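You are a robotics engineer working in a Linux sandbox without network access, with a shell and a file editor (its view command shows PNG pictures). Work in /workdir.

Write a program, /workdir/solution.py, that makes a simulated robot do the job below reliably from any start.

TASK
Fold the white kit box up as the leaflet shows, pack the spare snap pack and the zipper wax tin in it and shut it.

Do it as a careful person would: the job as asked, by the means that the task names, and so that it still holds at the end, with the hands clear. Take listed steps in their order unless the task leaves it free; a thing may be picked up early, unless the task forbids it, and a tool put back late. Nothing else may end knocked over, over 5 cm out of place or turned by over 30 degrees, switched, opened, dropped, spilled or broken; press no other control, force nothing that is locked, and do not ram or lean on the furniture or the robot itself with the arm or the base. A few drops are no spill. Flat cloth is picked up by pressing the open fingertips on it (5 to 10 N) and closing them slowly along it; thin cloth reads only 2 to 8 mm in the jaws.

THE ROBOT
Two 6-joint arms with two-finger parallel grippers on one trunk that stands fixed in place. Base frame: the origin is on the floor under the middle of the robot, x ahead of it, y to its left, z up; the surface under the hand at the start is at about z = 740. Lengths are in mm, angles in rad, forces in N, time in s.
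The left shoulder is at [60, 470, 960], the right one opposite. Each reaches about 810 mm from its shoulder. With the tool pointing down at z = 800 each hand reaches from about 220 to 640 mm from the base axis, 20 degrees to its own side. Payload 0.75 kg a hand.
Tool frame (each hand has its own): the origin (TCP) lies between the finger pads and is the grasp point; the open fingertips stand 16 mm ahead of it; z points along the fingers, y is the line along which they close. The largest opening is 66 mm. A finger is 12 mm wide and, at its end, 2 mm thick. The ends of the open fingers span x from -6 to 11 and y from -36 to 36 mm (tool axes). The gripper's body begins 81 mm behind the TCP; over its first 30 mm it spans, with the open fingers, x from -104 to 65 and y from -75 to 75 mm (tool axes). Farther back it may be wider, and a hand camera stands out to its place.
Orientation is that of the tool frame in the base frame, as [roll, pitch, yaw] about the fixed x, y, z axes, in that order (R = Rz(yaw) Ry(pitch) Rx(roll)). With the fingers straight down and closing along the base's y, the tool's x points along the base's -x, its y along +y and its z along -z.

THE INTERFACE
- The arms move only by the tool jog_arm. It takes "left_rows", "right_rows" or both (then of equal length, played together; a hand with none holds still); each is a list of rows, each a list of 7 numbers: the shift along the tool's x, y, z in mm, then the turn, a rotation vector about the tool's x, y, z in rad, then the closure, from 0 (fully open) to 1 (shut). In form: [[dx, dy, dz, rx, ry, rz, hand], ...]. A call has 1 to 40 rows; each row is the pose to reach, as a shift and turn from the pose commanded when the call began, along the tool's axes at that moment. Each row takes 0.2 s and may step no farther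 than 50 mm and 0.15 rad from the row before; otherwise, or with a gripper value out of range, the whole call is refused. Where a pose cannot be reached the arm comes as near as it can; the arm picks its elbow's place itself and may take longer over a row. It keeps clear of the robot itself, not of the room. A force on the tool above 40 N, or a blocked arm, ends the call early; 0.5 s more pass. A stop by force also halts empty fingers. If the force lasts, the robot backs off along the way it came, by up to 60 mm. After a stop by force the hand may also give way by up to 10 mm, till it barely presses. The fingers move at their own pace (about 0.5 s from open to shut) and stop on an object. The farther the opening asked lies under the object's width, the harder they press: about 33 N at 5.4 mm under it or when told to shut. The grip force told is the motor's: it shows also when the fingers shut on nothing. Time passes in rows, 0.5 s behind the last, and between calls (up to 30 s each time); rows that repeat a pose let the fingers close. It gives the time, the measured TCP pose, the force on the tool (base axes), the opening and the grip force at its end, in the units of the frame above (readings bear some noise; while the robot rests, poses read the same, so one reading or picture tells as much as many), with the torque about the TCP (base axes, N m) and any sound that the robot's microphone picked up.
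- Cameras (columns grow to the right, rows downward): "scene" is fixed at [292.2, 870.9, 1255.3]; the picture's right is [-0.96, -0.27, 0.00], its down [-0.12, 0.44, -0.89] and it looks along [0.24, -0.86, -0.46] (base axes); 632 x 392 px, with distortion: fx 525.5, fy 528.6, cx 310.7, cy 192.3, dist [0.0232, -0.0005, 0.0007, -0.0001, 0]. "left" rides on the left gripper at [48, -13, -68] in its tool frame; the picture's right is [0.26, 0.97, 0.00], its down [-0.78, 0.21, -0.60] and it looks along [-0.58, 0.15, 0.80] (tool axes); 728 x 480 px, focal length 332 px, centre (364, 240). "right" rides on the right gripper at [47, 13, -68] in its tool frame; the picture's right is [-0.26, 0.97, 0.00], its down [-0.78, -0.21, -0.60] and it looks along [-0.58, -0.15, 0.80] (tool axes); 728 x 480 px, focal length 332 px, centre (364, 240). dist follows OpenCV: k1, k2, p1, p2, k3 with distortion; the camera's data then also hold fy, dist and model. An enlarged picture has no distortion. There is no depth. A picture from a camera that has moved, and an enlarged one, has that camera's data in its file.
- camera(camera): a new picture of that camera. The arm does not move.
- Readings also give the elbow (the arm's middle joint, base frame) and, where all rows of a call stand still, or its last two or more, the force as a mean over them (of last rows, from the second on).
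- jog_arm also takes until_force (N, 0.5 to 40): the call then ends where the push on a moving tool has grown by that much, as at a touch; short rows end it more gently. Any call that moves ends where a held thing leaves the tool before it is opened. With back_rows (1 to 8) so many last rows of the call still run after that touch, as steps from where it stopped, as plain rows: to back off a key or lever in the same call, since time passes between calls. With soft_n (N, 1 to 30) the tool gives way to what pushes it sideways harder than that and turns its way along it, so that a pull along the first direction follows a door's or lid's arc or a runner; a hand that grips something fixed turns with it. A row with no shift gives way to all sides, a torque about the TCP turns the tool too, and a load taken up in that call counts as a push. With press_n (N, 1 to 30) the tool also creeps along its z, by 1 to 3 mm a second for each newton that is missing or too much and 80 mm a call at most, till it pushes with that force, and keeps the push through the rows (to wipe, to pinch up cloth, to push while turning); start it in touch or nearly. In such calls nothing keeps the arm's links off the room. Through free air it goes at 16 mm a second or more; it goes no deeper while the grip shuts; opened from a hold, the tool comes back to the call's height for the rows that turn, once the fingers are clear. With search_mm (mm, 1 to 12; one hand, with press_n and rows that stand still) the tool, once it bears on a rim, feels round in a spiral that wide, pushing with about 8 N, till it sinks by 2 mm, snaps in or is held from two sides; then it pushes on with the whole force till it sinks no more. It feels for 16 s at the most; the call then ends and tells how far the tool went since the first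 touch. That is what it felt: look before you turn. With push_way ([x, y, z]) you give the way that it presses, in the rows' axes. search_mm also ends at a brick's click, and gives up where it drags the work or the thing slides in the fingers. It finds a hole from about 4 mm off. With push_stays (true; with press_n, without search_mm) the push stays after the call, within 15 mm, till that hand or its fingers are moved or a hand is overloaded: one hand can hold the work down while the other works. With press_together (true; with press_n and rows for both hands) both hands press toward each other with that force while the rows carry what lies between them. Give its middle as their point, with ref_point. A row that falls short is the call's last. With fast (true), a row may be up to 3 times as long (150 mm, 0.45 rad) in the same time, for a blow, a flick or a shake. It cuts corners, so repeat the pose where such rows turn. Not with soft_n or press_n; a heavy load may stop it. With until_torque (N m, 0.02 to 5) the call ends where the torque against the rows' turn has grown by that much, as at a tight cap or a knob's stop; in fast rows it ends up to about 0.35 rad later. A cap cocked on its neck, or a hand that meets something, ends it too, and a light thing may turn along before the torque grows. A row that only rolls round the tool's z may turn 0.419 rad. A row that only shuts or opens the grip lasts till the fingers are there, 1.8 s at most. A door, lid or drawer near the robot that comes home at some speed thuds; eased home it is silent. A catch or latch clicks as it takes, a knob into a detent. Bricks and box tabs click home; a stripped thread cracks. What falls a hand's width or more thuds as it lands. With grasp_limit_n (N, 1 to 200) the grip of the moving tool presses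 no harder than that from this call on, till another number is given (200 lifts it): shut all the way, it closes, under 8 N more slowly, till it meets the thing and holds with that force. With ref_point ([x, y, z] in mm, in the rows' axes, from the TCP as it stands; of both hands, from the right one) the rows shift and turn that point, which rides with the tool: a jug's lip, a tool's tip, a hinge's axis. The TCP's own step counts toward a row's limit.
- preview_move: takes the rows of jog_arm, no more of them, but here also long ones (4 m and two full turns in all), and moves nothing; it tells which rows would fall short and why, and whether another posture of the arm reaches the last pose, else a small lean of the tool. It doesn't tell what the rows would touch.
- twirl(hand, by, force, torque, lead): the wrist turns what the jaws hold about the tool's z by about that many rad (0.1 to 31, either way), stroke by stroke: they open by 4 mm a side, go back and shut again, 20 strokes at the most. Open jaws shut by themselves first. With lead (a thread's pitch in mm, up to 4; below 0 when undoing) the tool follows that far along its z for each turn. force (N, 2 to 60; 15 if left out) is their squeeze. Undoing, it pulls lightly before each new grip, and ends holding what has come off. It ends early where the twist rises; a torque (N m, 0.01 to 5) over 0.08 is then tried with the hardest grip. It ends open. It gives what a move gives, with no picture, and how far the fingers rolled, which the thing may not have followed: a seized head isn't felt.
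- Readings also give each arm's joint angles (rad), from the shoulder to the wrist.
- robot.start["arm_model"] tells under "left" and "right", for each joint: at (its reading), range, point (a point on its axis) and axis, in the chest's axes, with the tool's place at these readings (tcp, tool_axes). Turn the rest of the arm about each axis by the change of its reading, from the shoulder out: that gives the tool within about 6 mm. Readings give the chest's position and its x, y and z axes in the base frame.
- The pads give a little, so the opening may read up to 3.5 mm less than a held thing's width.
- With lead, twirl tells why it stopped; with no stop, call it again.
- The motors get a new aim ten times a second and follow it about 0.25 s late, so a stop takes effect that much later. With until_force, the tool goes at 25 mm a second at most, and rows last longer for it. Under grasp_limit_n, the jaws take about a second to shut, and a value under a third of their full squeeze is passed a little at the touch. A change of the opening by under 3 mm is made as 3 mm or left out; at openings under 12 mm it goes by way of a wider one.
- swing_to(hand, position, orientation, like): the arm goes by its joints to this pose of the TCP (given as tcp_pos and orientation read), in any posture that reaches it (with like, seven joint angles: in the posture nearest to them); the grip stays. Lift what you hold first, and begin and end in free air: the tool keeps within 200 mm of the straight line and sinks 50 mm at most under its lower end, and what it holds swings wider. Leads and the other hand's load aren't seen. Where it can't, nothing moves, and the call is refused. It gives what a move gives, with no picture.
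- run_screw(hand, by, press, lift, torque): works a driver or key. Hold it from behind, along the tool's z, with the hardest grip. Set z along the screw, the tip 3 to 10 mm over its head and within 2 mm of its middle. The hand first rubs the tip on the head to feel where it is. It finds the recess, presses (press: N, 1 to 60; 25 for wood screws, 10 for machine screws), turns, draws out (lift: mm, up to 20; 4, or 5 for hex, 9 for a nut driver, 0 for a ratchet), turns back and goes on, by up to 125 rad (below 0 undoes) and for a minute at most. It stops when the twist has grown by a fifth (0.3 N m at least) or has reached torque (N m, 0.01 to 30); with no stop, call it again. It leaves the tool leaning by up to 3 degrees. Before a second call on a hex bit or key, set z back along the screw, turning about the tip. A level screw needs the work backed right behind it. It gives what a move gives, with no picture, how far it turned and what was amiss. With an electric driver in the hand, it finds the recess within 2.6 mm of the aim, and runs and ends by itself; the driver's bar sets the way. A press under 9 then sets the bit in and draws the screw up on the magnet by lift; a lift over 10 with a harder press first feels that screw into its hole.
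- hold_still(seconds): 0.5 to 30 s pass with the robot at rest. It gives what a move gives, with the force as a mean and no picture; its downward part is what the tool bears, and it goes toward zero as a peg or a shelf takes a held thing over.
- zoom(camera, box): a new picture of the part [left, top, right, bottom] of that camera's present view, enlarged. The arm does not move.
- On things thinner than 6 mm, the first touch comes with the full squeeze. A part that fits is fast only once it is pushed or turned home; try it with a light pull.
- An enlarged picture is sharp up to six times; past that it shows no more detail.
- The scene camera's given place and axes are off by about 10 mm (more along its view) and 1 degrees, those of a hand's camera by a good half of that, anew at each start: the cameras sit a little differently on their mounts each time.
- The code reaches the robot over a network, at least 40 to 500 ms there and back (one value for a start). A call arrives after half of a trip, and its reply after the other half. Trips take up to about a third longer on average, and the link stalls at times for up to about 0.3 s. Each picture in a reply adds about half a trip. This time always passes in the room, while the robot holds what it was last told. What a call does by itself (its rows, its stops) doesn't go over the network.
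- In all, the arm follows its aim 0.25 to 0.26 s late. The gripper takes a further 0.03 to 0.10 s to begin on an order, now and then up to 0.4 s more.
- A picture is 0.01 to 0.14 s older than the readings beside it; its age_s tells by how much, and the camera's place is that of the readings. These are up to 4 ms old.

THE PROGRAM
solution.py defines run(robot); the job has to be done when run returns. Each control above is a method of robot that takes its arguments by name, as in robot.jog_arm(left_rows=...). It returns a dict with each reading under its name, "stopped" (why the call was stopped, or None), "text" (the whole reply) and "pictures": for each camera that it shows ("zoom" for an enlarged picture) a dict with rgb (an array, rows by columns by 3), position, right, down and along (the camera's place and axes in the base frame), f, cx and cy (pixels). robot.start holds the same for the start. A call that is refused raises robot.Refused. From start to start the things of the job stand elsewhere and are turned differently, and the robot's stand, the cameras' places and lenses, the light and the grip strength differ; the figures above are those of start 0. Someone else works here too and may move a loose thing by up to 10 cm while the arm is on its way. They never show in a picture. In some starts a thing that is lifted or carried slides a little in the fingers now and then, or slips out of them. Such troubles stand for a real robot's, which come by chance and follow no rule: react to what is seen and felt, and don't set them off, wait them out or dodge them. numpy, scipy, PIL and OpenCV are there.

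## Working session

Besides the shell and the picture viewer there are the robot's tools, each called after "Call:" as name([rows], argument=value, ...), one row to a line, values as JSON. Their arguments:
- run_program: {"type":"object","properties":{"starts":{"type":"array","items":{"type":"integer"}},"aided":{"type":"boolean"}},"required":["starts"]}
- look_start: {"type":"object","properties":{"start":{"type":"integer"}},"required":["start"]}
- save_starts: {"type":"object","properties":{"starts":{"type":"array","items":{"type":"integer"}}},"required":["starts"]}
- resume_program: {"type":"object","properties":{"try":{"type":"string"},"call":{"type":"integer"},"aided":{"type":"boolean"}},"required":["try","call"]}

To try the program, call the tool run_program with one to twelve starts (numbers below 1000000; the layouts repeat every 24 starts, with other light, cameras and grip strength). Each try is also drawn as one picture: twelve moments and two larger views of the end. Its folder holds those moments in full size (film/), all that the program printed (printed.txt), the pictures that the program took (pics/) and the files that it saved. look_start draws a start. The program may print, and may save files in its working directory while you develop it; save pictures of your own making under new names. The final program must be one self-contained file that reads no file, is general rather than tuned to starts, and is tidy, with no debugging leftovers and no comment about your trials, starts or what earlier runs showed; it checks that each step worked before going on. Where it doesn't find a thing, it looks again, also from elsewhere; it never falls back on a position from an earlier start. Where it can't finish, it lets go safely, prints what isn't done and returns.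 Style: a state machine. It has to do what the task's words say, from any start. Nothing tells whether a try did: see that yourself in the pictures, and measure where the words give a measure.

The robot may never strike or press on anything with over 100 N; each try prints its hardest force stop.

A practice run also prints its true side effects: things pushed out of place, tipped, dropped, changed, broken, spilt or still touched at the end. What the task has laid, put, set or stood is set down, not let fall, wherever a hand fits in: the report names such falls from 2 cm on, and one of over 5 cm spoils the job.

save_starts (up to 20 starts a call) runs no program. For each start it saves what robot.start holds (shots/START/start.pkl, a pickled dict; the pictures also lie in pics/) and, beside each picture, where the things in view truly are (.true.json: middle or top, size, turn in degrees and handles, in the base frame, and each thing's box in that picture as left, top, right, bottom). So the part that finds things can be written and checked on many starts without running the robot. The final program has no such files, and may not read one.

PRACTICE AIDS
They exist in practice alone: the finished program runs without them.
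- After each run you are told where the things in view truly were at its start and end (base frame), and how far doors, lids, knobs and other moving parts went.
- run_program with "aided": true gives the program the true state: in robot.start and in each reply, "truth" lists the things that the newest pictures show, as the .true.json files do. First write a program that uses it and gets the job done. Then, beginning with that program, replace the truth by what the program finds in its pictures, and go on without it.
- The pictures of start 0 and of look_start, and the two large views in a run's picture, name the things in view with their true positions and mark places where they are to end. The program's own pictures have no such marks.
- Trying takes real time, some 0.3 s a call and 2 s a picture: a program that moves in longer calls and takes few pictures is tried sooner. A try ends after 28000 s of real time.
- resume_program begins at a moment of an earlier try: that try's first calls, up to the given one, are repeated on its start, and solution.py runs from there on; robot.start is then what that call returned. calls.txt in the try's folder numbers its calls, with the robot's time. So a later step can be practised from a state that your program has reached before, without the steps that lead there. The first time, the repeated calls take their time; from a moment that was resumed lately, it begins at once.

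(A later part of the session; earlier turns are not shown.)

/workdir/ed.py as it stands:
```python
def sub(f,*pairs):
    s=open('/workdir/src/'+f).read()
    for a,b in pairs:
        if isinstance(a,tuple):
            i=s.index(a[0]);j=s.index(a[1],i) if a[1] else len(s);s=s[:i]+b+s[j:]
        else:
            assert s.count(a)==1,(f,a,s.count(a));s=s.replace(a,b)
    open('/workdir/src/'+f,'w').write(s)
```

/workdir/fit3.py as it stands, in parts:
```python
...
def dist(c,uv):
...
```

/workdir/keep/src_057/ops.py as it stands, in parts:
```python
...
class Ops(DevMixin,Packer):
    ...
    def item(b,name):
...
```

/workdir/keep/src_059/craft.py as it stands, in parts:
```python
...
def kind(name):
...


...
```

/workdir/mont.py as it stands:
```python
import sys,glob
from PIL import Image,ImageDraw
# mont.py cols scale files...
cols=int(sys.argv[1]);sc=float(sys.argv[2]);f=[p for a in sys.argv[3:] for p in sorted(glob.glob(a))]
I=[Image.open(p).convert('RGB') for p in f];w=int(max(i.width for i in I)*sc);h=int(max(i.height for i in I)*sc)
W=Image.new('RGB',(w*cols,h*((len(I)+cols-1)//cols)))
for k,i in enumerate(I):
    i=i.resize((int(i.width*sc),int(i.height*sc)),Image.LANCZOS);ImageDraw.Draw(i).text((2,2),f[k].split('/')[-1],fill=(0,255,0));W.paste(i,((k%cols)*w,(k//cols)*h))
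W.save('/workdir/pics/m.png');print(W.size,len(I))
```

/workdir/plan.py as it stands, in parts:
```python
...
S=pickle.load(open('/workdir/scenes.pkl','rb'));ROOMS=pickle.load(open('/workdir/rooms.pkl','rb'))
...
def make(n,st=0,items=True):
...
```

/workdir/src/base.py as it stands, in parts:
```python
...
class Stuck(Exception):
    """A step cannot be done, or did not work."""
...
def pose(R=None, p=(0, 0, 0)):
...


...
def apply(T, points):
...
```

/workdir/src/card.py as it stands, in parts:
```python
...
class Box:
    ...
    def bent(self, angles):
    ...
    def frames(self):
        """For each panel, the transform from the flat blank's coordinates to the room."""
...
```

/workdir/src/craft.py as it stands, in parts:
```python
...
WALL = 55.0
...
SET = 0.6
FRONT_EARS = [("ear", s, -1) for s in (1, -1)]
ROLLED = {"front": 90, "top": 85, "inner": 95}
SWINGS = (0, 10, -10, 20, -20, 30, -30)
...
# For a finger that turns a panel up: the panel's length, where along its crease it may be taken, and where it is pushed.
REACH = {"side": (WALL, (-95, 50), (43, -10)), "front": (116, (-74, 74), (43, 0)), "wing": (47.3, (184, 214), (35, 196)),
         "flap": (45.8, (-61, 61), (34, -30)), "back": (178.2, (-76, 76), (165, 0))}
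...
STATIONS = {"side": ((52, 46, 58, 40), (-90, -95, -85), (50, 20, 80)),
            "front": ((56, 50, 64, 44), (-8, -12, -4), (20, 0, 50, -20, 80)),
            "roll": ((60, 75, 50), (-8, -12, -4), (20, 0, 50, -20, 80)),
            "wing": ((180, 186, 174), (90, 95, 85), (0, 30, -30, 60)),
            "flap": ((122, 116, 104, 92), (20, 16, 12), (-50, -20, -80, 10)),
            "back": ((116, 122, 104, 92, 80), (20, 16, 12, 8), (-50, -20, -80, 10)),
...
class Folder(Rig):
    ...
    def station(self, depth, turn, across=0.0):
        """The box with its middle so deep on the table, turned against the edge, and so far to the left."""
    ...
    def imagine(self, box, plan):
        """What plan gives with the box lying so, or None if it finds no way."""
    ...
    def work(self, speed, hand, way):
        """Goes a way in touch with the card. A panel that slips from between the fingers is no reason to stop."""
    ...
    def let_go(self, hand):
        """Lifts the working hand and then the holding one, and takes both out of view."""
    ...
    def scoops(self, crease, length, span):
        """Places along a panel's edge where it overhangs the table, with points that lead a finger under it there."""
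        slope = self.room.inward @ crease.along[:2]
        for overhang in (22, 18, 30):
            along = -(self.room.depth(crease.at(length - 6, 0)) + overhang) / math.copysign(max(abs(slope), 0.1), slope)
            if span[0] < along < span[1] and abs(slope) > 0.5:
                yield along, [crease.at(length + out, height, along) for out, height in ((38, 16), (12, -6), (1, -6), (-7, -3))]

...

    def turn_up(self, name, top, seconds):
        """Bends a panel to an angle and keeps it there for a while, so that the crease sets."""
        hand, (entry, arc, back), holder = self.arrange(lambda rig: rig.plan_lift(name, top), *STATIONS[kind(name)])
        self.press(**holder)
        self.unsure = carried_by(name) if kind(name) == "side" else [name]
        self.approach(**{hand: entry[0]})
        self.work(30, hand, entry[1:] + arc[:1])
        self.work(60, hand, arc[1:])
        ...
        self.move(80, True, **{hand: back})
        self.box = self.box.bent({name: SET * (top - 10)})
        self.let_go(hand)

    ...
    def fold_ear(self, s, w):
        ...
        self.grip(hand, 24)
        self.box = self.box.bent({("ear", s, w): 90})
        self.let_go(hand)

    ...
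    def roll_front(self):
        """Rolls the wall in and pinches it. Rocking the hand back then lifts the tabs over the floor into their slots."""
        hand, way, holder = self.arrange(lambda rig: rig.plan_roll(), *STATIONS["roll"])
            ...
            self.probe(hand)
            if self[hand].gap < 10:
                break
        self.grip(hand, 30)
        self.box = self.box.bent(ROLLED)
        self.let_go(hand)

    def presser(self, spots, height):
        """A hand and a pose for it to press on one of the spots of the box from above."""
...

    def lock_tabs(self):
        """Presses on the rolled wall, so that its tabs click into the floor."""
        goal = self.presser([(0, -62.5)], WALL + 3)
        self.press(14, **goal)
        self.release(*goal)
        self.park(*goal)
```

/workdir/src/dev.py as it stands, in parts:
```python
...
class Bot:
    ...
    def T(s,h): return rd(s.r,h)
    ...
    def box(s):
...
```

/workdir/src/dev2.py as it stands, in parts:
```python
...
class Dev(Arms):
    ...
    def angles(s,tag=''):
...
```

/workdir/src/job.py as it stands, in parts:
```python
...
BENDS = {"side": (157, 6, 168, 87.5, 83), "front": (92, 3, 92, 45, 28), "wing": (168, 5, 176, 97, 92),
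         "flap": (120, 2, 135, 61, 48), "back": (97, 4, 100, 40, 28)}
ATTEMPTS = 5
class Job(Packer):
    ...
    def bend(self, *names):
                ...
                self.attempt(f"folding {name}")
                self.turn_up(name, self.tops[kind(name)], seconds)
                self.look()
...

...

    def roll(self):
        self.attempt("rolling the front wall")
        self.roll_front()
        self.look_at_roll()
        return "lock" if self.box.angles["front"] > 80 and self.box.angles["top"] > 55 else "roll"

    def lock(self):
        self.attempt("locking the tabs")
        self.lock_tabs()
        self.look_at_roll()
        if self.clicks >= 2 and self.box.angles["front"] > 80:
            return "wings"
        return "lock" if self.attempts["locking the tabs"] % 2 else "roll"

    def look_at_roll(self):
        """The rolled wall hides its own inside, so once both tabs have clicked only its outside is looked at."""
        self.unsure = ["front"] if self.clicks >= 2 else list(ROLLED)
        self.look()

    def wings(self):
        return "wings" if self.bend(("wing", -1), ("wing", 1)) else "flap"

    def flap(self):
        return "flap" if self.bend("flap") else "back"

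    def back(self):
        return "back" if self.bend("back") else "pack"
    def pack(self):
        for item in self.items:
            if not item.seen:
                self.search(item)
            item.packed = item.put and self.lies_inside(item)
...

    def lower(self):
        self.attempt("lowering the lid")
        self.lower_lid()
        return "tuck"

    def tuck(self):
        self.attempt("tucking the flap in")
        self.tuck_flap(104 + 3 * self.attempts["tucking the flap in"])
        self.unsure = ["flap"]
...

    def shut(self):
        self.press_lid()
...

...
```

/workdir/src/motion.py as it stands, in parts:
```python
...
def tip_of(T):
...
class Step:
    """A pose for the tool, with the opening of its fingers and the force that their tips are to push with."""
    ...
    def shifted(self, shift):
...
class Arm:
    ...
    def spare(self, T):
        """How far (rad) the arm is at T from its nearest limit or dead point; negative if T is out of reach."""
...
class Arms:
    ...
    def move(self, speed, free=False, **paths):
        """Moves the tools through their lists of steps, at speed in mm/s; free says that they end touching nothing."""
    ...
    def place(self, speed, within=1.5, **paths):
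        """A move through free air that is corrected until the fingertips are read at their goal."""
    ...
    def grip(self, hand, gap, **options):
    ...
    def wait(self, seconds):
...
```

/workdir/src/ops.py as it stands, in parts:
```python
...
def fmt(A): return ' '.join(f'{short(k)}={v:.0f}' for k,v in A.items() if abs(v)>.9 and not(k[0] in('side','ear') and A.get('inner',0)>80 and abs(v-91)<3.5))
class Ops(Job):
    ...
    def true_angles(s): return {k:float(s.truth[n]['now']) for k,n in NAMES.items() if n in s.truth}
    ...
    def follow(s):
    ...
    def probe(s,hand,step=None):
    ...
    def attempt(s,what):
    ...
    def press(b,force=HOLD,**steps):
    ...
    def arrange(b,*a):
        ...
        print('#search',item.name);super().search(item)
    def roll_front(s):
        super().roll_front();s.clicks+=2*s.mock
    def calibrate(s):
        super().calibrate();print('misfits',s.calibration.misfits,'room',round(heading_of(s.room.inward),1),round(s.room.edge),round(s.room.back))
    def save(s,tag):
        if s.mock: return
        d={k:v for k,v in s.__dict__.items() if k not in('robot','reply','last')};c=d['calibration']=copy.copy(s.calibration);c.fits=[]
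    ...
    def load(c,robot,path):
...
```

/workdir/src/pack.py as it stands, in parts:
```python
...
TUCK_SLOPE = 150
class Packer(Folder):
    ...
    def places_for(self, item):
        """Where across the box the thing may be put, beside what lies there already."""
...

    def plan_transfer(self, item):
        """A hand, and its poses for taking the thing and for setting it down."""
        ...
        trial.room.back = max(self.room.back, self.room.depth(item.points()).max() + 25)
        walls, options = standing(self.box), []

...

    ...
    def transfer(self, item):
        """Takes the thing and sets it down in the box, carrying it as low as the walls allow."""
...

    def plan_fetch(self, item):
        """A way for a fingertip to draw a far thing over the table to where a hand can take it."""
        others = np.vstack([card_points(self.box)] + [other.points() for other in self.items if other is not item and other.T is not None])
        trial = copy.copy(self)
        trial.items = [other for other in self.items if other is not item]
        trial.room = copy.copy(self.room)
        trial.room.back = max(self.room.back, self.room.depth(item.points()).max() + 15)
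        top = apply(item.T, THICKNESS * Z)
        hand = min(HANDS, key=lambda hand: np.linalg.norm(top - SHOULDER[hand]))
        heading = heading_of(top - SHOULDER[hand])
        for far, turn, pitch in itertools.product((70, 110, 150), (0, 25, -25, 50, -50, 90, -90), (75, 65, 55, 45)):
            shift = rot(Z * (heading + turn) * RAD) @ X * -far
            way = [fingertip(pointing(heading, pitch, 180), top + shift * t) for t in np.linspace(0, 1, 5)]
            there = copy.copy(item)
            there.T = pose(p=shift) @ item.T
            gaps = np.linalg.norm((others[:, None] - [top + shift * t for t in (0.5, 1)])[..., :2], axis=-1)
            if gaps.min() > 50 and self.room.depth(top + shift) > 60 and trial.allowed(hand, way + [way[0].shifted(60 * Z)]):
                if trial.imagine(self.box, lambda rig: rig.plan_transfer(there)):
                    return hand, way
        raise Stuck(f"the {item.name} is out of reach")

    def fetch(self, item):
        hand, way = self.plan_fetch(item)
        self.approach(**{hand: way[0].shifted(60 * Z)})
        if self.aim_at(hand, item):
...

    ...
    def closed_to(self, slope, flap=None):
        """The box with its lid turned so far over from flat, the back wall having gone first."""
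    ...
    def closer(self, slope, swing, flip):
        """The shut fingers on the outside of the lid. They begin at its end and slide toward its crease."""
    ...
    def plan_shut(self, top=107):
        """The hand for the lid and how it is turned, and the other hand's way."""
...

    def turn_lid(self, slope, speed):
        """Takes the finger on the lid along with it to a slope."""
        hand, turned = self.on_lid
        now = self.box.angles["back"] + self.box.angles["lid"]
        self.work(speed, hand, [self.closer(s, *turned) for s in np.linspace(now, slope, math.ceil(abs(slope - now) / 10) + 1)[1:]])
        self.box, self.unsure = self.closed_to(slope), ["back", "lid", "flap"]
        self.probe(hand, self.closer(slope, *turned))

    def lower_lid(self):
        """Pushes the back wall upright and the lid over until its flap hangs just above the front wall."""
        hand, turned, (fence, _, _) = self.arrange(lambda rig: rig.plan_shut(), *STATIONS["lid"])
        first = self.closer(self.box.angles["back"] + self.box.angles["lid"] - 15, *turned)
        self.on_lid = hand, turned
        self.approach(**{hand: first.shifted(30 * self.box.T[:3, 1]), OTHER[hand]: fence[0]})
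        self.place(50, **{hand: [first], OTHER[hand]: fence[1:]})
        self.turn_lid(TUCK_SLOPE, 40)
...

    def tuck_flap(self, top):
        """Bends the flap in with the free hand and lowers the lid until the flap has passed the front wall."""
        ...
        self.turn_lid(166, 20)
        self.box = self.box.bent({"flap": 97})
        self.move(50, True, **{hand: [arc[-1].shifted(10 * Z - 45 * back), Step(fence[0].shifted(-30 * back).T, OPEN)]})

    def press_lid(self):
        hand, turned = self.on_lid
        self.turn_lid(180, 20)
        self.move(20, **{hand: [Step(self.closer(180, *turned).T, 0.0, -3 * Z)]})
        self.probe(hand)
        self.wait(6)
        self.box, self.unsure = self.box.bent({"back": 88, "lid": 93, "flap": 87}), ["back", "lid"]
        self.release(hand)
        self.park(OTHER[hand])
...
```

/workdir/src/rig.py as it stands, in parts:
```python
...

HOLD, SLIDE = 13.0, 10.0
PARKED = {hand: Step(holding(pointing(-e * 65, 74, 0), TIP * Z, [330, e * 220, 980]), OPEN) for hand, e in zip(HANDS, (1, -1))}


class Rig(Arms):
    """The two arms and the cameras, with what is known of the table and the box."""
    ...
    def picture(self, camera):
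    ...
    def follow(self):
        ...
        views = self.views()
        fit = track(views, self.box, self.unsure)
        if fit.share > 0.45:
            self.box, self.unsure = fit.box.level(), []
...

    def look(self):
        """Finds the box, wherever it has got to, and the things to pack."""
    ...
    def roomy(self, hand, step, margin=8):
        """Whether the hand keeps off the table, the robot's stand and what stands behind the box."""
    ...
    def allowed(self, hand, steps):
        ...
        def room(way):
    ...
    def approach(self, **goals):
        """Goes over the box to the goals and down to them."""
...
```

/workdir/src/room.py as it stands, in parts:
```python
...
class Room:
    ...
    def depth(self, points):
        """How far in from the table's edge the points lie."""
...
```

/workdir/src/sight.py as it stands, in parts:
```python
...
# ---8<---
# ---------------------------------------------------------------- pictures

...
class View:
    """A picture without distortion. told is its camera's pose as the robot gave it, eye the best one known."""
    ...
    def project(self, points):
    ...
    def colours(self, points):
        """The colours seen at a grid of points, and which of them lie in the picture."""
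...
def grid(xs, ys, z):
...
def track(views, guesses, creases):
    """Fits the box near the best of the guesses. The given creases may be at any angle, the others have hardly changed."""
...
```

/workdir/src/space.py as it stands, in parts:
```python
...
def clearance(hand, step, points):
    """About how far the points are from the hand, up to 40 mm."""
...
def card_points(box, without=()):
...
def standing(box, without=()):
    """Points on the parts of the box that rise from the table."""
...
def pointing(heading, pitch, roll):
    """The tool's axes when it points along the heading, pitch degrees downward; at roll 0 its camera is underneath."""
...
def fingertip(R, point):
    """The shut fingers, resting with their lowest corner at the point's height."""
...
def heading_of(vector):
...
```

```bash
cd /workdir && cat > e.py <<'E'
from ed import sub
sub('rig.py',
('''        fit = track(views, self.box, self.unsure)
        if fit.share > 0.45:''','''        others = [self.box.bent(angles) for angles in LID_STATES if "lid" in self.unsure]
        fit = track(views, [self.box] + others, self.unsure)
        if fit.share > 0.45:'''),
('''HOLD, SLIDE = 13.0, 10.0
''','''HOLD, SLIDE = 13.0, 10.0
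# How a lid that has been let go may stand: shut, ajar with its flap inside, or sprung open.
SHUT = {"back": 88, "lid": 93, "flap": 87}
LID_STATES = (SHUT, {"back": 87, "lid": 78, "flap": 95}, {"back": 49, "lid": 46, "flap": 60}, {"back": 45, "lid": 20, "flap": 60})
'''))
sub('craft.py',
('ROLLED = {"front": 90, "top": 85, "inner": 95}','ROLLED = {"front": 90, "top": 85, "inner": 95, ("side", 1): 90, ("side", -1): 90} | dict.fromkeys(FRONT_EARS, 90)'),
('(WALL, (-95, 50), (43, -10))','(WALL, (-80, 50), (43, -10))'),
('for overhang in (22, 18, 30):','for overhang in (22, 18, 15, 30):'),
('''    def turn_up(self, name, top, seconds):
        """Bends a panel to an angle and keeps it there for a while, so that the crease sets."""''',
'''    def turn_up(self, name, top, seconds, rest):
        """Bends a panel to an angle and keeps it there for a while, so that the crease sets at about rest."""'''),
('''        self.box = self.box.bent({name: SET * (top - 10)})
''','''        # A side that is bent so far forces its ears back against the front and the back wall.
        self.box = self.box.bent(dict.fromkeys(self.unsure, -18) | {name: rest})
'''),
('self.box.bent({("ear", s, w): 90})','self.box.bent({("ear", s, w): 92, ("side", s): 86})'),
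('''        """Rolls the wall in and pinches it. Rocking the hand back then lifts the tabs over the floor into their slots."""''',
'''        """Rolls the wall in and pinches it; rocking the hand then lifts the tabs over the floor. Tells if it lies flat."""'''),
('''            if self[hand].gap < 10:
                break
        self.grip(hand, 30)
        self.box = self.box.bent(ROLLED)
        self.let_go(hand)
''','''            if flat := 4 < self[hand].gap < 10:
                break
        self.grip(hand, 30)
        self.box = self.box.bent(ROLLED)
        self.let_go(hand)
        return flat
'''),
('''    def lock_tabs(self):
        """Presses on the rolled wall, so that its tabs click into the floor."""
        goal = self.presser([(0, -62.5)], WALL + 3)
        self.press(14, **goal)
''','''    def lock_tabs(self, across):
        """Presses on the rolled wall, so that its tabs click into the floor."""
        goal = self.presser([(across, -62.5)], WALL + 3)
        self.press(14, **goal)
        self.wait(0.5)
'''))
sub('pack.py',
(('    def turn_lid(self','    def lower_lid'),'''    def turn_lid(self, slope, speed):
        """Takes the finger on the lid along with it to a slope, pushing harder while the lid lags."""
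        hand, turned = self.on_lid
        now, goal = self.box.angles["back"] + self.box.angles["lid"], self.closer(slope, *turned)
        self.work(speed, hand, [self.closer(s, *turned) for s in np.linspace(now, slope, math.ceil(abs(slope - now) / 10) + 1)[1:]])
        self.box, self.unsure = self.closed_to(slope), ["back", "lid"]
        inward = self.box.frames()["lid"][:3, 2]
        for force in (1.5, 3, 4.5, 6, 8):
            if (tip_of(goal.T) - self[hand].tip) @ inward < 2.5:
                break
            self.probe(hand, goal)
            self.work(speed, hand, [Step(goal.T, 0.0, force * inward)])
        self.probe(hand, goal)

'''),
(('    def lower_lid','    def tuck_flap'),'''    def reach_for_lid(self):
        """Sets one hand behind the lid and the other as a fence before the front wall; gives the fence's way back."""
        hand, turned, (fence, _, _) = self.arrange(lambda rig: rig.plan_shut(), *STATIONS["lid"])
        first = self.closer(self.box.angles["back"] + self.box.angles["lid"] - 15, *turned)
        self.on_lid = hand, turned
        self.approach(**{hand: first.shifted(30 * self.box.T[:3, 1]), OTHER[hand]: fence[0]})
        self.place(50, **{hand: [first], OTHER[hand]: fence[1:]})
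        return {OTHER[hand]: fence[:1]}

    def lower_lid(self):
        """Pushes the back wall upright and the lid over until its flap hangs just above the front wall."""
        away = self.reach_for_lid()
        self.turn_lid(TUCK_SLOPE, 40)
        self.move(60, True, **away)

'''),
('''        self.box = self.box.bent({"flap": 97})
        self.move(50, True, **{hand: [arc[-1].shifted(10 * Z - 45 * back), Step(fence[0].shifted(-30 * back).T, OPEN)]})
''','''        self.move(50, True, **{hand: [arc[-1].shifted(10 * Z - 45 * back), Step(fence[0].shifted(-30 * back).T, OPEN)]})

    def flap_inside(self):
        """Whether the box's front looks evenly pale. A flap that sticks out shows its brown edge and shades the wall."""
        view = self.picture(OTHER[self.on_lid[0]])
        across, height = np.meshgrid(np.arange(-40, 41, 4), np.arange(20, 72, 0.5))
        pixels = view.project(apply(self.box.T, np.stack([across, np.full(across.shape, -68), height], -1)))
        pallor = np.percentile(map_coordinates(view.pallor, pixels.T[::-1], order=1), 60, axis=0)
        return pallor.min() > 0.25 * np.percentile(pallor, 90)
'''),
('''        self.move(20, **{hand: [Step(self.closer(180, *turned).T, 0.0, -3 * Z)]})''','''        self.move(20, **{hand: [Step(self.closer(180, *turned).T, 0.0, self[hand].push - 3 * Z)]})'''),
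('''        self.box, self.unsure = self.box.bent({"back": 88, "lid": 93, "flap": 87}), ["back", "lid"]
''','''        self.box = self.box.bent(SHUT)
'''))
sub('job.py',
('self.turn_up(name, self.tops[kind(name)], seconds)','self.turn_up(name, self.tops[kind(name)], seconds, rest)'),
(('    def roll(self)','    def wings('),'''    def roll(self):
        self.attempt("rolling the front wall")
        if self.roll_front() or self.clicks >= 2:
            self.unsure = ["front"]
        self.look()
        return "lock" if self.box.angles["front"] > 80 and not self.rolled_badly() else "roll"

    def rolled_badly(self):
        return self.box.angles["top"] + self.box.angles["inner"] < 150

    def lock(self):
        """Presses the tabs home. If their clicks are not heard, it presses over each and looks whether the wall stays rolled."""
        self.attempt("locking the tabs")
        for across in (0, 47, -47):
            self.lock_tabs(across)
            if self.clicks >= 2:
                break
        self.box = self.box.bent(ROLLED)
        self.unsure = ["front"] if self.clicks >= 2 else ["front", "top", "inner"]
        self.look()
        if self.box.angles["front"] < 80 or self.rolled_badly():
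            return "roll"
        self.box = self.box.bent(ROLLED)
        return "wings"

'''),
('''        self.attempt("lowering the lid")
        self.lower_lid()
''','''        self.attempt("lowering the lid")
        if self.box.angles["back"] + self.box.angles["lid"] > 155:
            self.reach_for_lid()
            return "shut"
        self.lower_lid()
'''),
(('        self.tuck_flap(104','    def shut('),'''        self.tuck_flap(107 + 2 * self.attempts["tucking the flap in"])
        if self.flap_inside():
            return "shut"
        self.turn_lid(TUCK_SLOPE, 20)
        self.follow()
        return "tuck"

'''),
('"flap": (120, 2, 135, 61, 48)','"flap": (120, 2, 135, 60, 48)'),
)
sub('ops.py',('''    def roll_front(s):
        super().roll_front();s.clicks+=2*s.mock
''','''    def roll_front(s):
        r=super().roll_front();s.clicks+=2*s.mock;return r
    def flap_inside(s):
        if s.mock: return True
        r=super().flap_inside();print('    flap inside',r,fmt(s.true_angles()));return r
'''))
E
python e.py && grep -n "def plan_shut" -A2 src/pack.py && cat mockall.sh && timeout 550 ./mockall.sh 4 10 18 21 8 12 13 22 14
```

```text
167:    def plan_shut(self, top=107):
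168-        """The hand for the lid and how it is turned, and the other hand's way."""
169-        hand = Crease(self.box, "back").hand()
#!/bin/bash
# mockall.sh starts...
cd /workdir; printf '%s\n' "$@" | xargs -P2 -I{} sh -c 'python mock.py {} > /tmp/mock_{}.txt 2>&1'; for n in "$@"; do sed 's/#//g; s/\. */ /g' /tmp/mock_$n.txt | cut -c1-${W:-700}; done
slide [308 8  50 ] -90 carry [313 20 ] -8 carry [437 2   0 ] 90 carry [379 6 -50 ] 20 fetch spare snap pack In state pack: the spare snap pack is out of reach fetch spare snap pack In state pack: the spare snap pack is out of reach fetch spare snap pack In state pack: the spare snap pack is out of reach fetch spare snap pack In state pack: the spare snap pack is out of reach fetch spare snap pack In state pack: the spare snap pack is out of reach END packing the spare snap pack did not work 4 ok 314 calls 700 s; cpu 16
slide [361 7  50 ] -90 carry [361 7  50 ] -90 carry [365 5  20 ] -8 carry [489 4   0 ] 90 carry [431 -50 ] 20 fetch spare snap pack In state pack: the spare snap pack is out of reach fetch spare snap pack In state pack: the spare snap pack is out of reach fetch spare snap pack In state pack: the spare snap pack is out of reach fetch spare snap pack In state pack: the spare snap pack is out of reach fetch spare snap pack In state pack: the spare snap pack is out of reach END packing the spare snap pack did not work 10 ok 320 calls 695 s; cpu 11
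slide [346 5  50 ] -90 carry [346 5  50 ] -90 carry [350 6  20 ] -8 carry [474 7   0 ] 90 carry [416 8 -50 ] 20 fetch spare snap pack In state pack: the spare snap pack is out of reach fetch spare snap pack In state pack: the spare snap pack is out of reach fetch spare snap pack In state pack: the spare snap pack is out of reach fetch spare snap pack In state pack: the spare snap pack is out of reach fetch spare snap pack In state pack: the spare snap pack is out of reach END packing the spare snap pack did not work 18 ok 322 calls 704 s; cpu 12
slide [360 1  50 ] -90 carry [364 3  26 6] -8 carry [488 4   0 ] 90 carry [430 6 -50 ] 20 fetch zipper wax tin In state pack: the zipper wax tin is out of reach fetch zipper wax tin In state pack: the zipper wax tin is out of reach fetch zipper wax tin In state pack: the zipper wax tin is out of reach fetch zipper wax tin In state pack: the zipper wax tin is out of reach fetch zipper wax tin In state pack: the zipper wax tin is out of reach END packing the zipper wax tin did not work 21 ok 327 calls 721 s; cpu 13
slide [311 9  50 ] -90 carry [315 8  20 ] -8 carry [439 8   0 ] 90 carry [381 6 -50 ] 20 WARN call 290 {'right back': 41} ['pack', 'transfer', 'approach', 'travel', 'move'] END done 8 ok 336 calls 772 s; cpu 16
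slide [303 4  50 ] -90 carry [303 4  50 ] -90 WARN call 138 {'right stand': 1} ['ears', 'fold_ear', 'approach', 'place', 'move'] carry [307 1  20 ] -8 carry [431 0 ] 90 carry [372 5 -50 ] 20 END done 12 ok 345 calls 800 s; cpu 19
slide [312 4  50 ] -90 carry [316 5  20 ] -8 carry [440 6   0 ] 90 carry [382 8 -50 ] 20 END done 13 ok 335 calls 781 s; cpu 16
slide [310 8  50 ] -90 carry [314 9  20 ] -8 carry [439 0 ] 90 carry [381 2 -50 ] 20 END done 22 ok 336 calls 774 s; cpu 16
In state sides: there is no place on the table where the hands have room for it In state sides: there is no place on the table where the hands have room for it In state sides: there is no place on the table where the hands have room for it In state sides: there is no place on the table where the hands have room for it In state sides: there is no place on the table where the hands have room for it END folding ('side', -1) did not work 14 ok 41 calls 72 s; cpu 48
```

```bash
cd /workdir && cat plan.py | head -30; python - <<'E'
import sys,json,glob,pickle;sys.path.insert(0,'src')
from ops import *
R=pickle.load(open('rooms.pkl','rb'))
for n in range(24):
    t={x['name']:x for x in json.load(open(glob.glob(f'shots/{n}/pics/*scene*.true.json')[0]))['things']}
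    r=R[n];print(n,'edge',round(r.edge),'back',round(r.back),*[(k[:6],v['centre'][:2],round(r.depth(v['centre'])),round(min(math.dist(v['centre'][:2],SHOULDER[h][:2]) for h in HANDS))) for k,v in t.items() if k in('spare snap pack','zipper wax tin')],[(k[:12],v['centre'][:2]) for k,v in t.items() if 'leaf' in k])
E
python mont.py 3 0.8 'shots/4/pics/*scene.png' 'shots/8/pics/*scene.png' 'shots/10/pics/*scene.png' 'shots/18/pics/*scene.png' 'shots/21/pics/*scene.png' 'shots/14/pics/*scene.png'
```

```text
import os;os.environ['OMP_NUM_THREADS']=os.environ['OPENBLAS_NUM_THREADS']='1'
import sys,json,glob; sys.path.insert(0,'/workdir/src')
from ops import *
S=pickle.load(open('/workdir/scenes.pkl','rb'));ROOMS=pickle.load(open('/workdir/rooms.pkl','rb'))
def stage(n):
    A={}
    if n>=1: A|={('side',s):87.5 for s in(-1,1)}|{('ear',s,w):-15 for s in(-1,1) for w in(-1,1)}
    if n>=2: A|={('ear',s,w):90 for s in(-1,1) for w in(-1,1)}
    if n>=3: A|={'front':45}
    if n>=4: A|={'front':90,'top':93,'inner':87}
    if n>=5: A|={('wing',s):97 for s in(-1,1)}
    if n>=6: A|={'flap':61}
    if n>=7: A|={'back':40}
    return A
def make(n,st=0,items=True):
    class R: start=pickle.load(open(f'/workdir/shots/{n}/start.pkl','rb'))
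    b=Job(R);b.room=ROOMS[n];b.box=Box(S[n][1],stage(st))
    th={t['name']:t for t in json.load(open(glob.glob(f'/workdir/shots/{n}/pics/*scene*.true.json')[0]))['things']}
    for it in b.items:
        t=th[it.name];it.T=pose(rot(Z*t['yaw']*RAD),[*t['centre'][:2],TABLE]) if items else None
    return b
def fmap(b,plans,depths,turns,acrosses):
    for t in turns:
        print('turn',t,'across',acrosses)
        for d in depths:
            row=[]
            for a in acrosses:
                box=b.station(d,t,a);row.append(''.join(k if b.imagine(box,p) else '.' for k,p in plans.items())+('*' if abs(b.room.depth(box.T[:3,3])-d)>1 or abs(box.T[1,3]-a)>4 else ' '))
            print('  ',d,*row)
0 edge 309 back 362 ('spare ', [490.0, -372.0], 181, 441) ('zipper', [463.0, -247.0], 154, 461) []
1 edge 257 back 341 ('spare ', [433.0, -338.0], 174, 396) ('zipper', [318.0, -263.0], 60, 331) []
2 edge 259 back 375 ('spare ', [404.0, -247.0], 145, 410) ('zipper', [316.0, -220.0], 57, 358) []
3 edge 256 back 358 ('spare ', [462.0, -292.0], 206, 440) ('zipper', [380.0, -239.0], 124, 395) []
4 edge 257 back 355 ('spare ', [573.0, -359.0], 313, 525) ('zipper', [341.0, -246.0], 82, 359) []
5 edge 256 back 366 ('spare ', [487.0, -234.0], 235, 488) ('zipper', [332.0, -231.0], 79, 362) []
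6 edge 251 back 365 ('spare ', [430.0, -284.0], 179, 414) ('zipper', [322.0, -243.0], 71, 347) []
7 edge 256 back 361 ('spare ', [451.0, -282.0], 193, 434) ('zipper', [341.0, -242.0], 83, 362) []
8 edge 260 back 353 ('spare ', [602.0, -225.0], 343, 595) ('zipper', [359.0, -261.0], 100, 365) []
9 edge 260 back 373 ('spare ', [429.0, -223.0], 167, 444) ('zipper', [336.0, -224.0], 74, 370) []
10 edge 309 back 356 ('spare ', [668.0, -241.0], 360, 650) ('zipper', [519.0, -252.0], 211, 508) []
11 edge 260 back 350 ('spare ', [554.0, -212.0], 292, 557) ('zipper', [381.0, -226.0], 119, 403) []
12 edge 251 back 374 ('spare ', [527.0, -258.0], 278, 513) ('zipper', [430.0, -288.0], 181, 412) []
13 edge 261 back 368 ('spare ', [550.0, -249.0], 288, 538) ('zipper', [443.0, -270.0], 181, 432) []
14 edge 311 back 331 ('spare ', [585.0, 110.0], 184, 637) ('zipper', [437.0, 85.0], 61, 539) [('kit box leaf', [440.0, 625.0])]
15 edge 261 back 363 ('spare ', [515.0, -270.0], 253, 497) ('zipper', [335.0, -247.0], 73, 354) []
16 edge 258 back 351 ('spare ', [529.0, -242.0], 270, 521) ('zipper', [436.0, -319.0], 176, 405) []
17 edge 305 back 346 ('spare ', [411.0, -301.0], 108, 390) ('zipper', [359.0, -210.0], 55, 396) []
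18 edge 295 back 354 ('spare ', [661.0, -192.0], 366, 662) ('zipper', [526.0, -216.0], 231, 531) []
19 edge 253 back 368 ('spare ', [344.0, -257.0], 91, 355) ('zipper', [450.0, -261.0], 197, 442) []
20 edge 307 back 375 ('spare ', [494.0, -266.0], 187, 480) ('zipper', [401.0, -258.0], 94, 402) []
21 edge 308 back 372 ('spare ', [396.0, -218.0], 87, 420) ('zipper', [664.0, -131.0], 355, 693) []
22 edge 259 back 358 ('spare ', [547.0, -222.0], 287, 547) ('zipper', [456.0, -292.0], 196, 434) []
23 edge 260 back 373 ('spare ', [547.0, -240.0], 285, 539) ('zipper', [397.0, -219.0], 135, 420) []
(1515, 626) 6
```

View /workdir/pics/m.png

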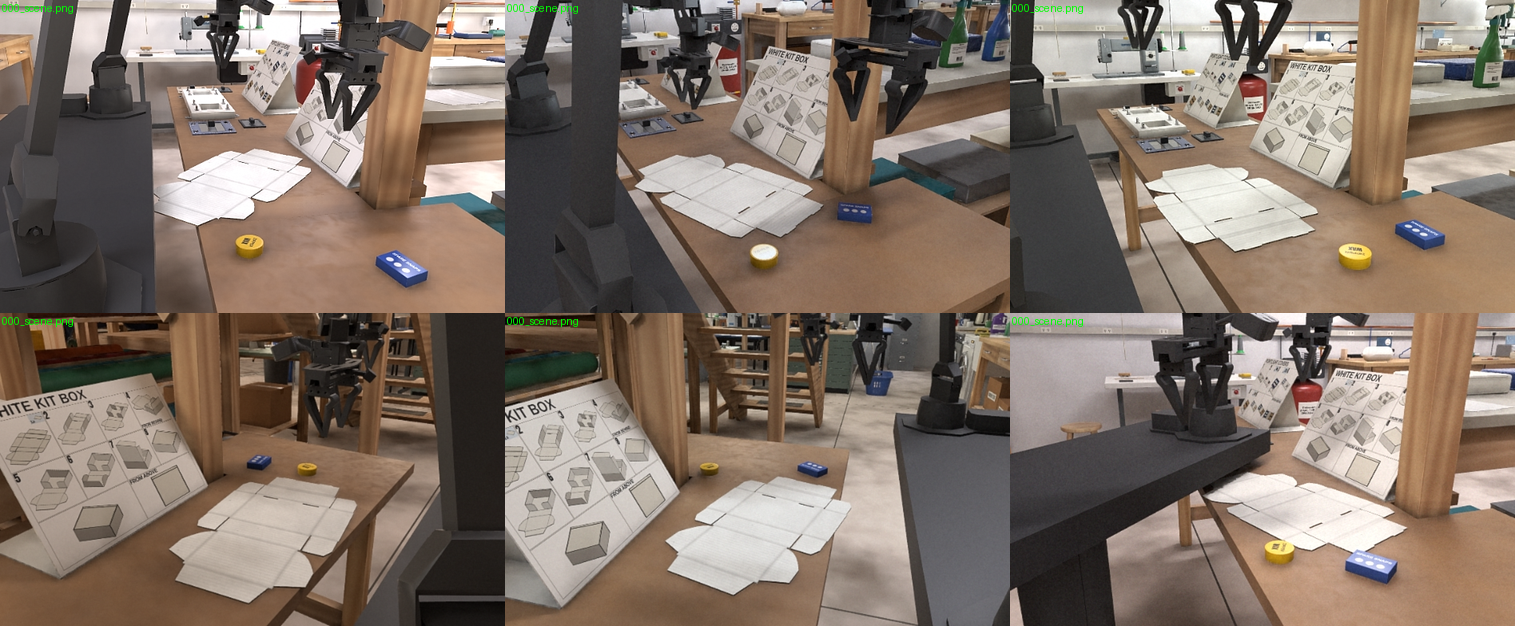

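```bash
cd /workdir && cat > t25.py <<'E'
from plan import *
ims=[]
for n in (8,10,18,21,4,14):
    v=View(pickle.load(open(f'shots/{n}/start.pkl','rb'))['pictures']['scene'],'scene');v.eye=S[n][0] if isinstance(S[n][0],np.ndarray) else S[n][0].eye
    xs,ys=np.arange(850,150,-1.6),np.arange(450,-450,-1.8)
    if n==14: xs,ys=np.arange(850,150,-1.6),np.arange(750,-150,-1.8)
    P=grid(xs,ys,TABLE);im,_=v.colours(P);im=im[...,::-1].clip(0,255).astype('u1').copy();r=ROOMS[n]
    im[np.abs(r.depth(P)-r.back)<1]=(0,0,255);im[np.abs(r.depth(P))<1]=(0,255,0);im[(np.abs(P[...,0]%100)<1.6)&(np.abs(P[...,1]%100)<8)|(np.abs(P[...,1]%100)<1.8)&(np.abs(P[...,0]%100)<8)]=255
    cv2.putText(im,str(n),(5,20),0,.7,(0,255,255),2);ims.append(im)
cv2.imwrite('pics/m.png',np.vstack([np.hstack(ims[:3]),np.hstack(ims[3:])]))
E
python t25.py
```

```text
(no output)
```

View /workdir/pics/m.png

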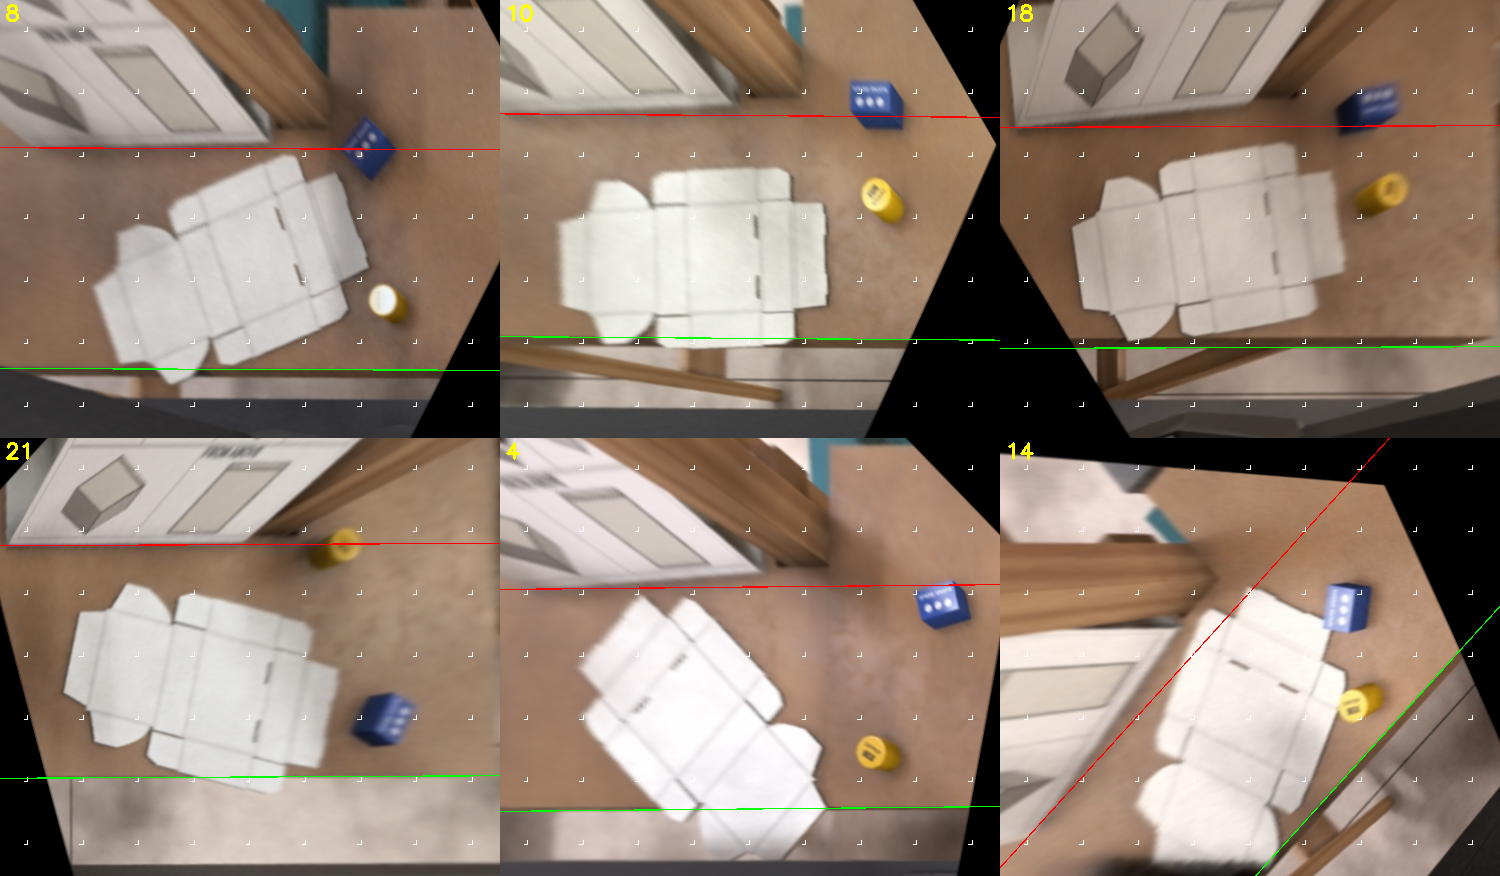

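```bash
cd /workdir && cat > e.py <<'E'
from ed import sub
sub('pack.py',
(('    def plan_transfer','        walls, options'),'''    def without(self, item):
        """The same scene, in which the thing is no obstacle."""
        trial = copy.copy(self)
        trial.items = [other for other in self.items if other is not item]
        return trial

    def plan_transfer(self, item):
        """A hand, and its poses for taking the thing and for setting it down."""
        trial = self.without(item)
'''),
(('    def plan_fetch','    def fetch('),'''    def plan_fetch(self, item):
        """A way for a fingertip to draw a far thing over the table to where a hand can take it."""
        trial = self.without(item)
        others = np.vstack([card_points(self.box), trial.obstacles])
        top = apply(item.T, THICKNESS * Z)
        trial.room = copy.copy(self.room)
        trial.room.back = max(self.room.back, self.room.depth(top) + 22)
        hand = min(HANDS, key=lambda hand: np.linalg.norm(top - SHOULDER[hand]))
        heading, there = heading_of(top - SHOULDER[hand]), copy.copy(item)
        for far, turn in itertools.product((70, 110, 150), (0, 25, -25, 50, -50, 75, -75)):
            shift = rot(Z * (heading + turn) * RAD) @ X * -far
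            there.T = pose(p=0.8 * shift) @ item.T
            gaps = np.linalg.norm((others[:, None] - [top + shift * t for t in (0.33, 0.67, 1)])[..., :2], axis=-1)
            if gaps.min() > 48 and self.room.depth(top + shift) > 60:
                if self.without(item).imagine(self.box, lambda rig: rig.plan_transfer(there)):
                    for pitch, roll in itertools.product((75, 65, 55, 48), (0, 90, -90, 150, -150)):
                        way = [fingertip(pointing(heading, pitch, roll), top + shift * t) for t in np.linspace(0, 1, 5)]
                        if trial.allowed(hand, way + [way[0].shifted(60 * Z)]):
                            if all(clearance(hand, step, standing(self.box)) > 8 for step in way):
                                return hand, way
        raise Stuck(f"the {item.name} is out of reach")

'''),
('self.approach(**{hand: way[0].shifted(60 * Z)})','self.approach(**{hand: Step(way[0].shifted(60 * Z).T, OPEN)})'),
)
E
python e.py && timeout 550 ./mockall.sh 4 10 18 21 8 11 22 23
```

```text
slide [308 8  50 ] -90 carry [313 20 ] -8 carry [437 2   0 ] 90 carry [379 6 -50 ] 20 fetch spare snap pack END done 4 ok 347 calls 807 s; cpu 17
slide [361 7  50 ] -90 carry [361 7  50 ] -90 carry [365 5  20 ] -8 carry [489 4   0 ] 90 carry [431 -50 ] 20 fetch spare snap pack In state pack: the spare snap pack is out of reach fetch spare snap pack In state pack: the spare snap pack is out of reach fetch spare snap pack In state pack: the spare snap pack is out of reach fetch spare snap pack In state pack: the spare snap pack is out of reach fetch spare snap pack In state pack: the spare snap pack is out of reach END packing the spare snap pack did not work 10 ok 320 calls 695 s; cpu 12
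slide [346 5  50 ] -90 carry [346 5  50 ] -90 carry [350 6  20 ] -8 carry [474 7   0 ] 90 carry [416 8 -50 ] 20 fetch spare snap pack In state pack: the spare snap pack is out of reach fetch spare snap pack In state pack: the spare snap pack is out of reach fetch spare snap pack In state pack: the spare snap pack is out of reach fetch spare snap pack In state pack: the spare snap pack is out of reach fetch spare snap pack In state pack: the spare snap pack is out of reach END packing the spare snap pack did not work 18 ok 322 calls 704 s; cpu 12
slide [360 1  50 ] -90 carry [364 3  26 6] -8 carry [488 4   0 ] 90 carry [430 6 -50 ] 20 fetch zipper wax tin WARN call 304 {'right back': 14} ['fetch', 'fetch', 'approach', 'travel', 'move'] END done 21 ok 346 calls 804 s; cpu 14
slide [311 9  50 ] -90 carry [315 8  20 ] -8 carry [439 8   0 ] 90 carry [381 6 -50 ] 20 fetch spare snap pack In state pack: the spare snap pack is out of reach fetch spare snap pack In state pack: the spare snap pack is out of reach fetch spare snap pack In state pack: the spare snap pack is out of reach fetch spare snap pack In state pack: the spare snap pack is out of reach fetch spare snap pack In state pack: the spare snap pack is out of reach END packing the spare snap pack did not work 8 ok 313 calls 688 s; cpu 18
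slide [311 8  50 ] -89 carry [316 20 ] -7 carry [440 2   0 ] 91 carry [382 7 -50 ] 21 END done 11 ok 334 calls 758 s; cpu 17
slide [310 8  50 ] -90 carry [314 9  20 ] -8 carry [439 0 ] 90 carry [381 2 -50 ] 20 END done 22 ok 336 calls 774 s; cpu 18
slide [312 2  50 ] -90 slide [312 2  50 ] -90 carry [316 4  20 ] -8 carry [440 5   0 ] 90 carry [382 7 -50 ] 20 END done 23 ok 345 calls 796 s; cpu 18
```

```bash
cd /workdir && cat > e.py <<'E'
from ed import sub
sub('pack.py',('(70, 110, 150), (0, 25','(70, 110, 150, 190), (0, 25'))
sub('job.py',(('''        for item in self.items:
            if not item.packed:
                self.attempt''','    def lower('),'''        if not (left := [item for item in self.items if not item.packed]):
            return "lower"
        if near := [item for item in left if self.imagine(self.box, lambda rig: rig.plan_transfer(item))]:
            self.attempt(f"packing the {near[0].name}")
            self.transfer(near[0])
        else:
            item = min(left, key=lambda item: self.room.depth(item.T[:3, 3]))
            self.attempt(f"drawing the {item.name} nearer")
            self.fetch(item)
        self.look()
        return "pack"

'''))
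E
python e.py && timeout 550 ./mockall.sh 10 18 8 21 0 1 2 3 5 6 7 9 15 16 17 19 20
```

```text
slide [361 7  50 ] -90 carry [361 7  50 ] -90 carry [365 5  20 ] -8 carry [489 4   0 ] 90 carry [431 -50 ] 20 fetch spare snap pack In state pack: the spare snap pack is out of reach fetch spare snap pack In state pack: the spare snap pack is out of reach fetch spare snap pack In state pack: the spare snap pack is out of reach fetch spare snap pack In state pack: the spare snap pack is out of reach fetch spare snap pack In state pack: the spare snap pack is out of reach END drawing the spare snap pack nearer did not work 10 ok 334 calls 720 s; cpu 12
slide [346 5  50 ] -90 carry [346 5  50 ] -90 carry [350 6  20 ] -8 carry [474 7   0 ] 90 carry [416 8 -50 ] 20 fetch spare snap pack In state pack: the spare snap pack is out of reach fetch spare snap pack In state pack: the spare snap pack is out of reach fetch spare snap pack In state pack: the spare snap pack is out of reach fetch spare snap pack In state pack: the spare snap pack is out of reach fetch spare snap pack In state pack: the spare snap pack is out of reach END drawing the spare snap pack nearer did not work 18 ok 336 calls 729 s; cpu 12
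slide [311 9  50 ] -90 carry [315 8  20 ] -8 carry [439 8   0 ] 90 carry [381 6 -50 ] 20 fetch spare snap pack In state pack: the spare snap pack is out of reach fetch spare snap pack In state pack: the spare snap pack is out of reach fetch spare snap pack In state pack: the spare snap pack is out of reach fetch spare snap pack In state pack: the spare snap pack is out of reach fetch spare snap pack In state pack: the spare snap pack is out of reach END drawing the spare snap pack nearer did not work 8 ok 327 calls 713 s; cpu 18
slide [360 1  50 ] -90 carry [364 3  26 6] -8 carry [488 4   0 ] 90 carry [430 6 -50 ] 20 fetch zipper wax tin WARN call 304 {'right back': 14} ['fetch', 'fetch', 'approach', 'travel', 'move'] END done 21 ok 346 calls 804 s; cpu 13
slide [360 9  50 ] -90 carry [364 9  20 ] -8 carry [488 9   0 ] 90 carry [430 9 -50 ] 20 END done 0 ok 335 calls 765 s; cpu 10
slide [304 3  50 ] -90 carry [312 9  20 ] -8 carry [437 0 ] 90 carry [379 2 -50 ] 20 END done 1 ok 336 calls 772 s; cpu 16
slide [311 3  50 ] -90 slide [311 3  50 ] -90 carry [315 3  20 5] -8 carry [439 3   0 ] 90 carry [381 3 -50 ] 20 END done 2 ok 344 calls 779 s; cpu 17
slide [308 2  50 ] -90 carry [312 2  20 ] -8 carry [436 2   0 ] 90 carry [378 2 -50 ] 20 END done 3 ok 338 calls 793 s; cpu 16
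slide [308 9  50 ] -91 carry [312 4  20 ] -9 carry [436 1   0 ] 89 carry [377 3 -50 ] 19 END done 5 ok 339 calls 774 s; cpu 17
slide [303 2  50 ] -90 carry [304 50 ] -90 carry [307 1  20 ] -8 carry [431 1   0 ] 90 carry [373 -50 ] 20 END done 6 ok 348 calls 816 s; cpu 19
slide [307 6  50 ] -90 carry [311 8  20 ] -8 carry [436 0 ] 90 carry [378 4 -50 ] 20 END done 7 ok 337 calls 790 s; cpu 16
slide [311 9  50 ] -90 carry [316 2  20 ] -8 carry [440 3   0 ] 90 carry [382 7 -50 ] 20 END done 9 ok 336 calls 781 s; cpu 15
slide [313 50 ] -90 carry [317 1  20 ] -8 carry [441 1   0 ] 90 carry [383 3 -50 ] 20 END done 15 ok 337 calls 782 s; cpu 15
slide [309 7  50 ] -90 carry [309 7  50 ] -90 carry [313 8  20 ] -8 carry [437 9   0 ] 90 carry [380 2 -50 ] 20 END done 16 ok 346 calls 795 s; cpu 17
slide [357 2  50 ] -90 carry [361 30 3] -8 carry [484 9   0 ] 90 carry [426 6 -50 ] 20 END done 17 ok 335 calls 783 s; cpu 11
slide [305 3  50 ] -90 WARN call 130 {'right stand': 1} ['ears', 'fold_ear', 'approach', 'place', 'move'] carry [309 3  20 ] -8 carry [433 3   0 ] 90 carry [375 3 -50 ] 20 END done 19 ok 337 calls 779 s; cpu 15
slide [359 1  50 ] -90 carry [363 1  20 ] -8 carry [487 2   0 ] 90 carry [429 2 -50 ] 20 END done 20 ok 336 calls 767 s; cpu 12
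```

```bash
cd /workdir && cat > t26.py <<'E'
from plan import *
for n in (8,10,18):
    b=make(n,7);b.box=b.station(122,20,-50);it,tin=b.items
    print(n,round(heading_of(it.T[:3,0])),end=' ')
    h,pick,put=b.plan_transfer(tin);tin.T=put.T@inv(pick.T)@tin.T;tin.packed=True;print('tin at',apply(inv(b.box.T),tin.T[:3,3]),list(b.places_for(it)))
    T0=it.T
    for dx in (0,-50,-100,-150,-200):
        row=''
        for dy in (50,0,-50,-100,-150):
            it.T=pose(p=[dx,dy,0])@T0;row+='X' if b.imagine(b.box,lambda r:r.plan_transfer(it)) else '.'
        print(dx,row,end='; ')
    it.T=T0;top=apply(T0,18*Z);hd=heading_of(top-SHOULDER['right']);t=b.without(it);t.room=copy.copy(b.room);t.room.back=max(b.room.back,b.room.depth(top)+22)
    for pitch in (75,65,55,48): print(pitch,[(int(b['right'].spare((s:=fingertip(pointing(hd,pitch,r),top)).T)>0),int(t.roomy('right',s))) for r in(0,90,-90,150,-150)],end='')
    print()
E
python t26.py
```

```text
8 -41 tin at [-38.    3.    2.8] [np.float64(31.0)]
0 .....; -50 XXXXX; -100 XXXXX; -150 XXXXX; -200 XXXXX; 75 [(1, 0), (1, 0), (1, 0), (1, 0), (1, 0)]65 [(1, 0), (1, 0), (1, 0), (1, 0), (1, 0)]55 [(1, 0), (1, 0), (1, 0), (1, 0), (1, 0)]48 [(0, 0), (0, 1), (0, 1), (0, 1), (0, 1)]
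10 -91 tin at [-38.    3.    2.8] [np.float64(31.0)]
0 .....; -50 .....; -100 XXXXX; -150 XXXXX; -200 XXXXX; 75 [(0, 0), (0, 0), (0, 0), (0, 0), (0, 0)]65 [(1, 0), (1, 0), (1, 0), (1, 0), (1, 0)]55 [(1, 0), (1, 0), (1, 0), (1, 0), (1, 0)]48 [(0, 0), (0, 1), (0, 1), (0, 1), (0, 1)]
18 100 tin at [-38.    3.    2.8] [np.float64(31.0)]
0 .....; -50 .....; -100 .XXXX; -150 XXXXX; -200 XXXXX; 75 [(0, 0), (0, 0), (0, 0), (0, 0), (0, 0)]65 [(1, 0), (1, 0), (1, 0), (1, 0), (1, 0)]55 [(1, 0), (1, 0), (1, 0), (1, 0), (1, 0)]48 [(1, 0), (1, 1), (1, 1), (1, 1), (1, 1)]
```

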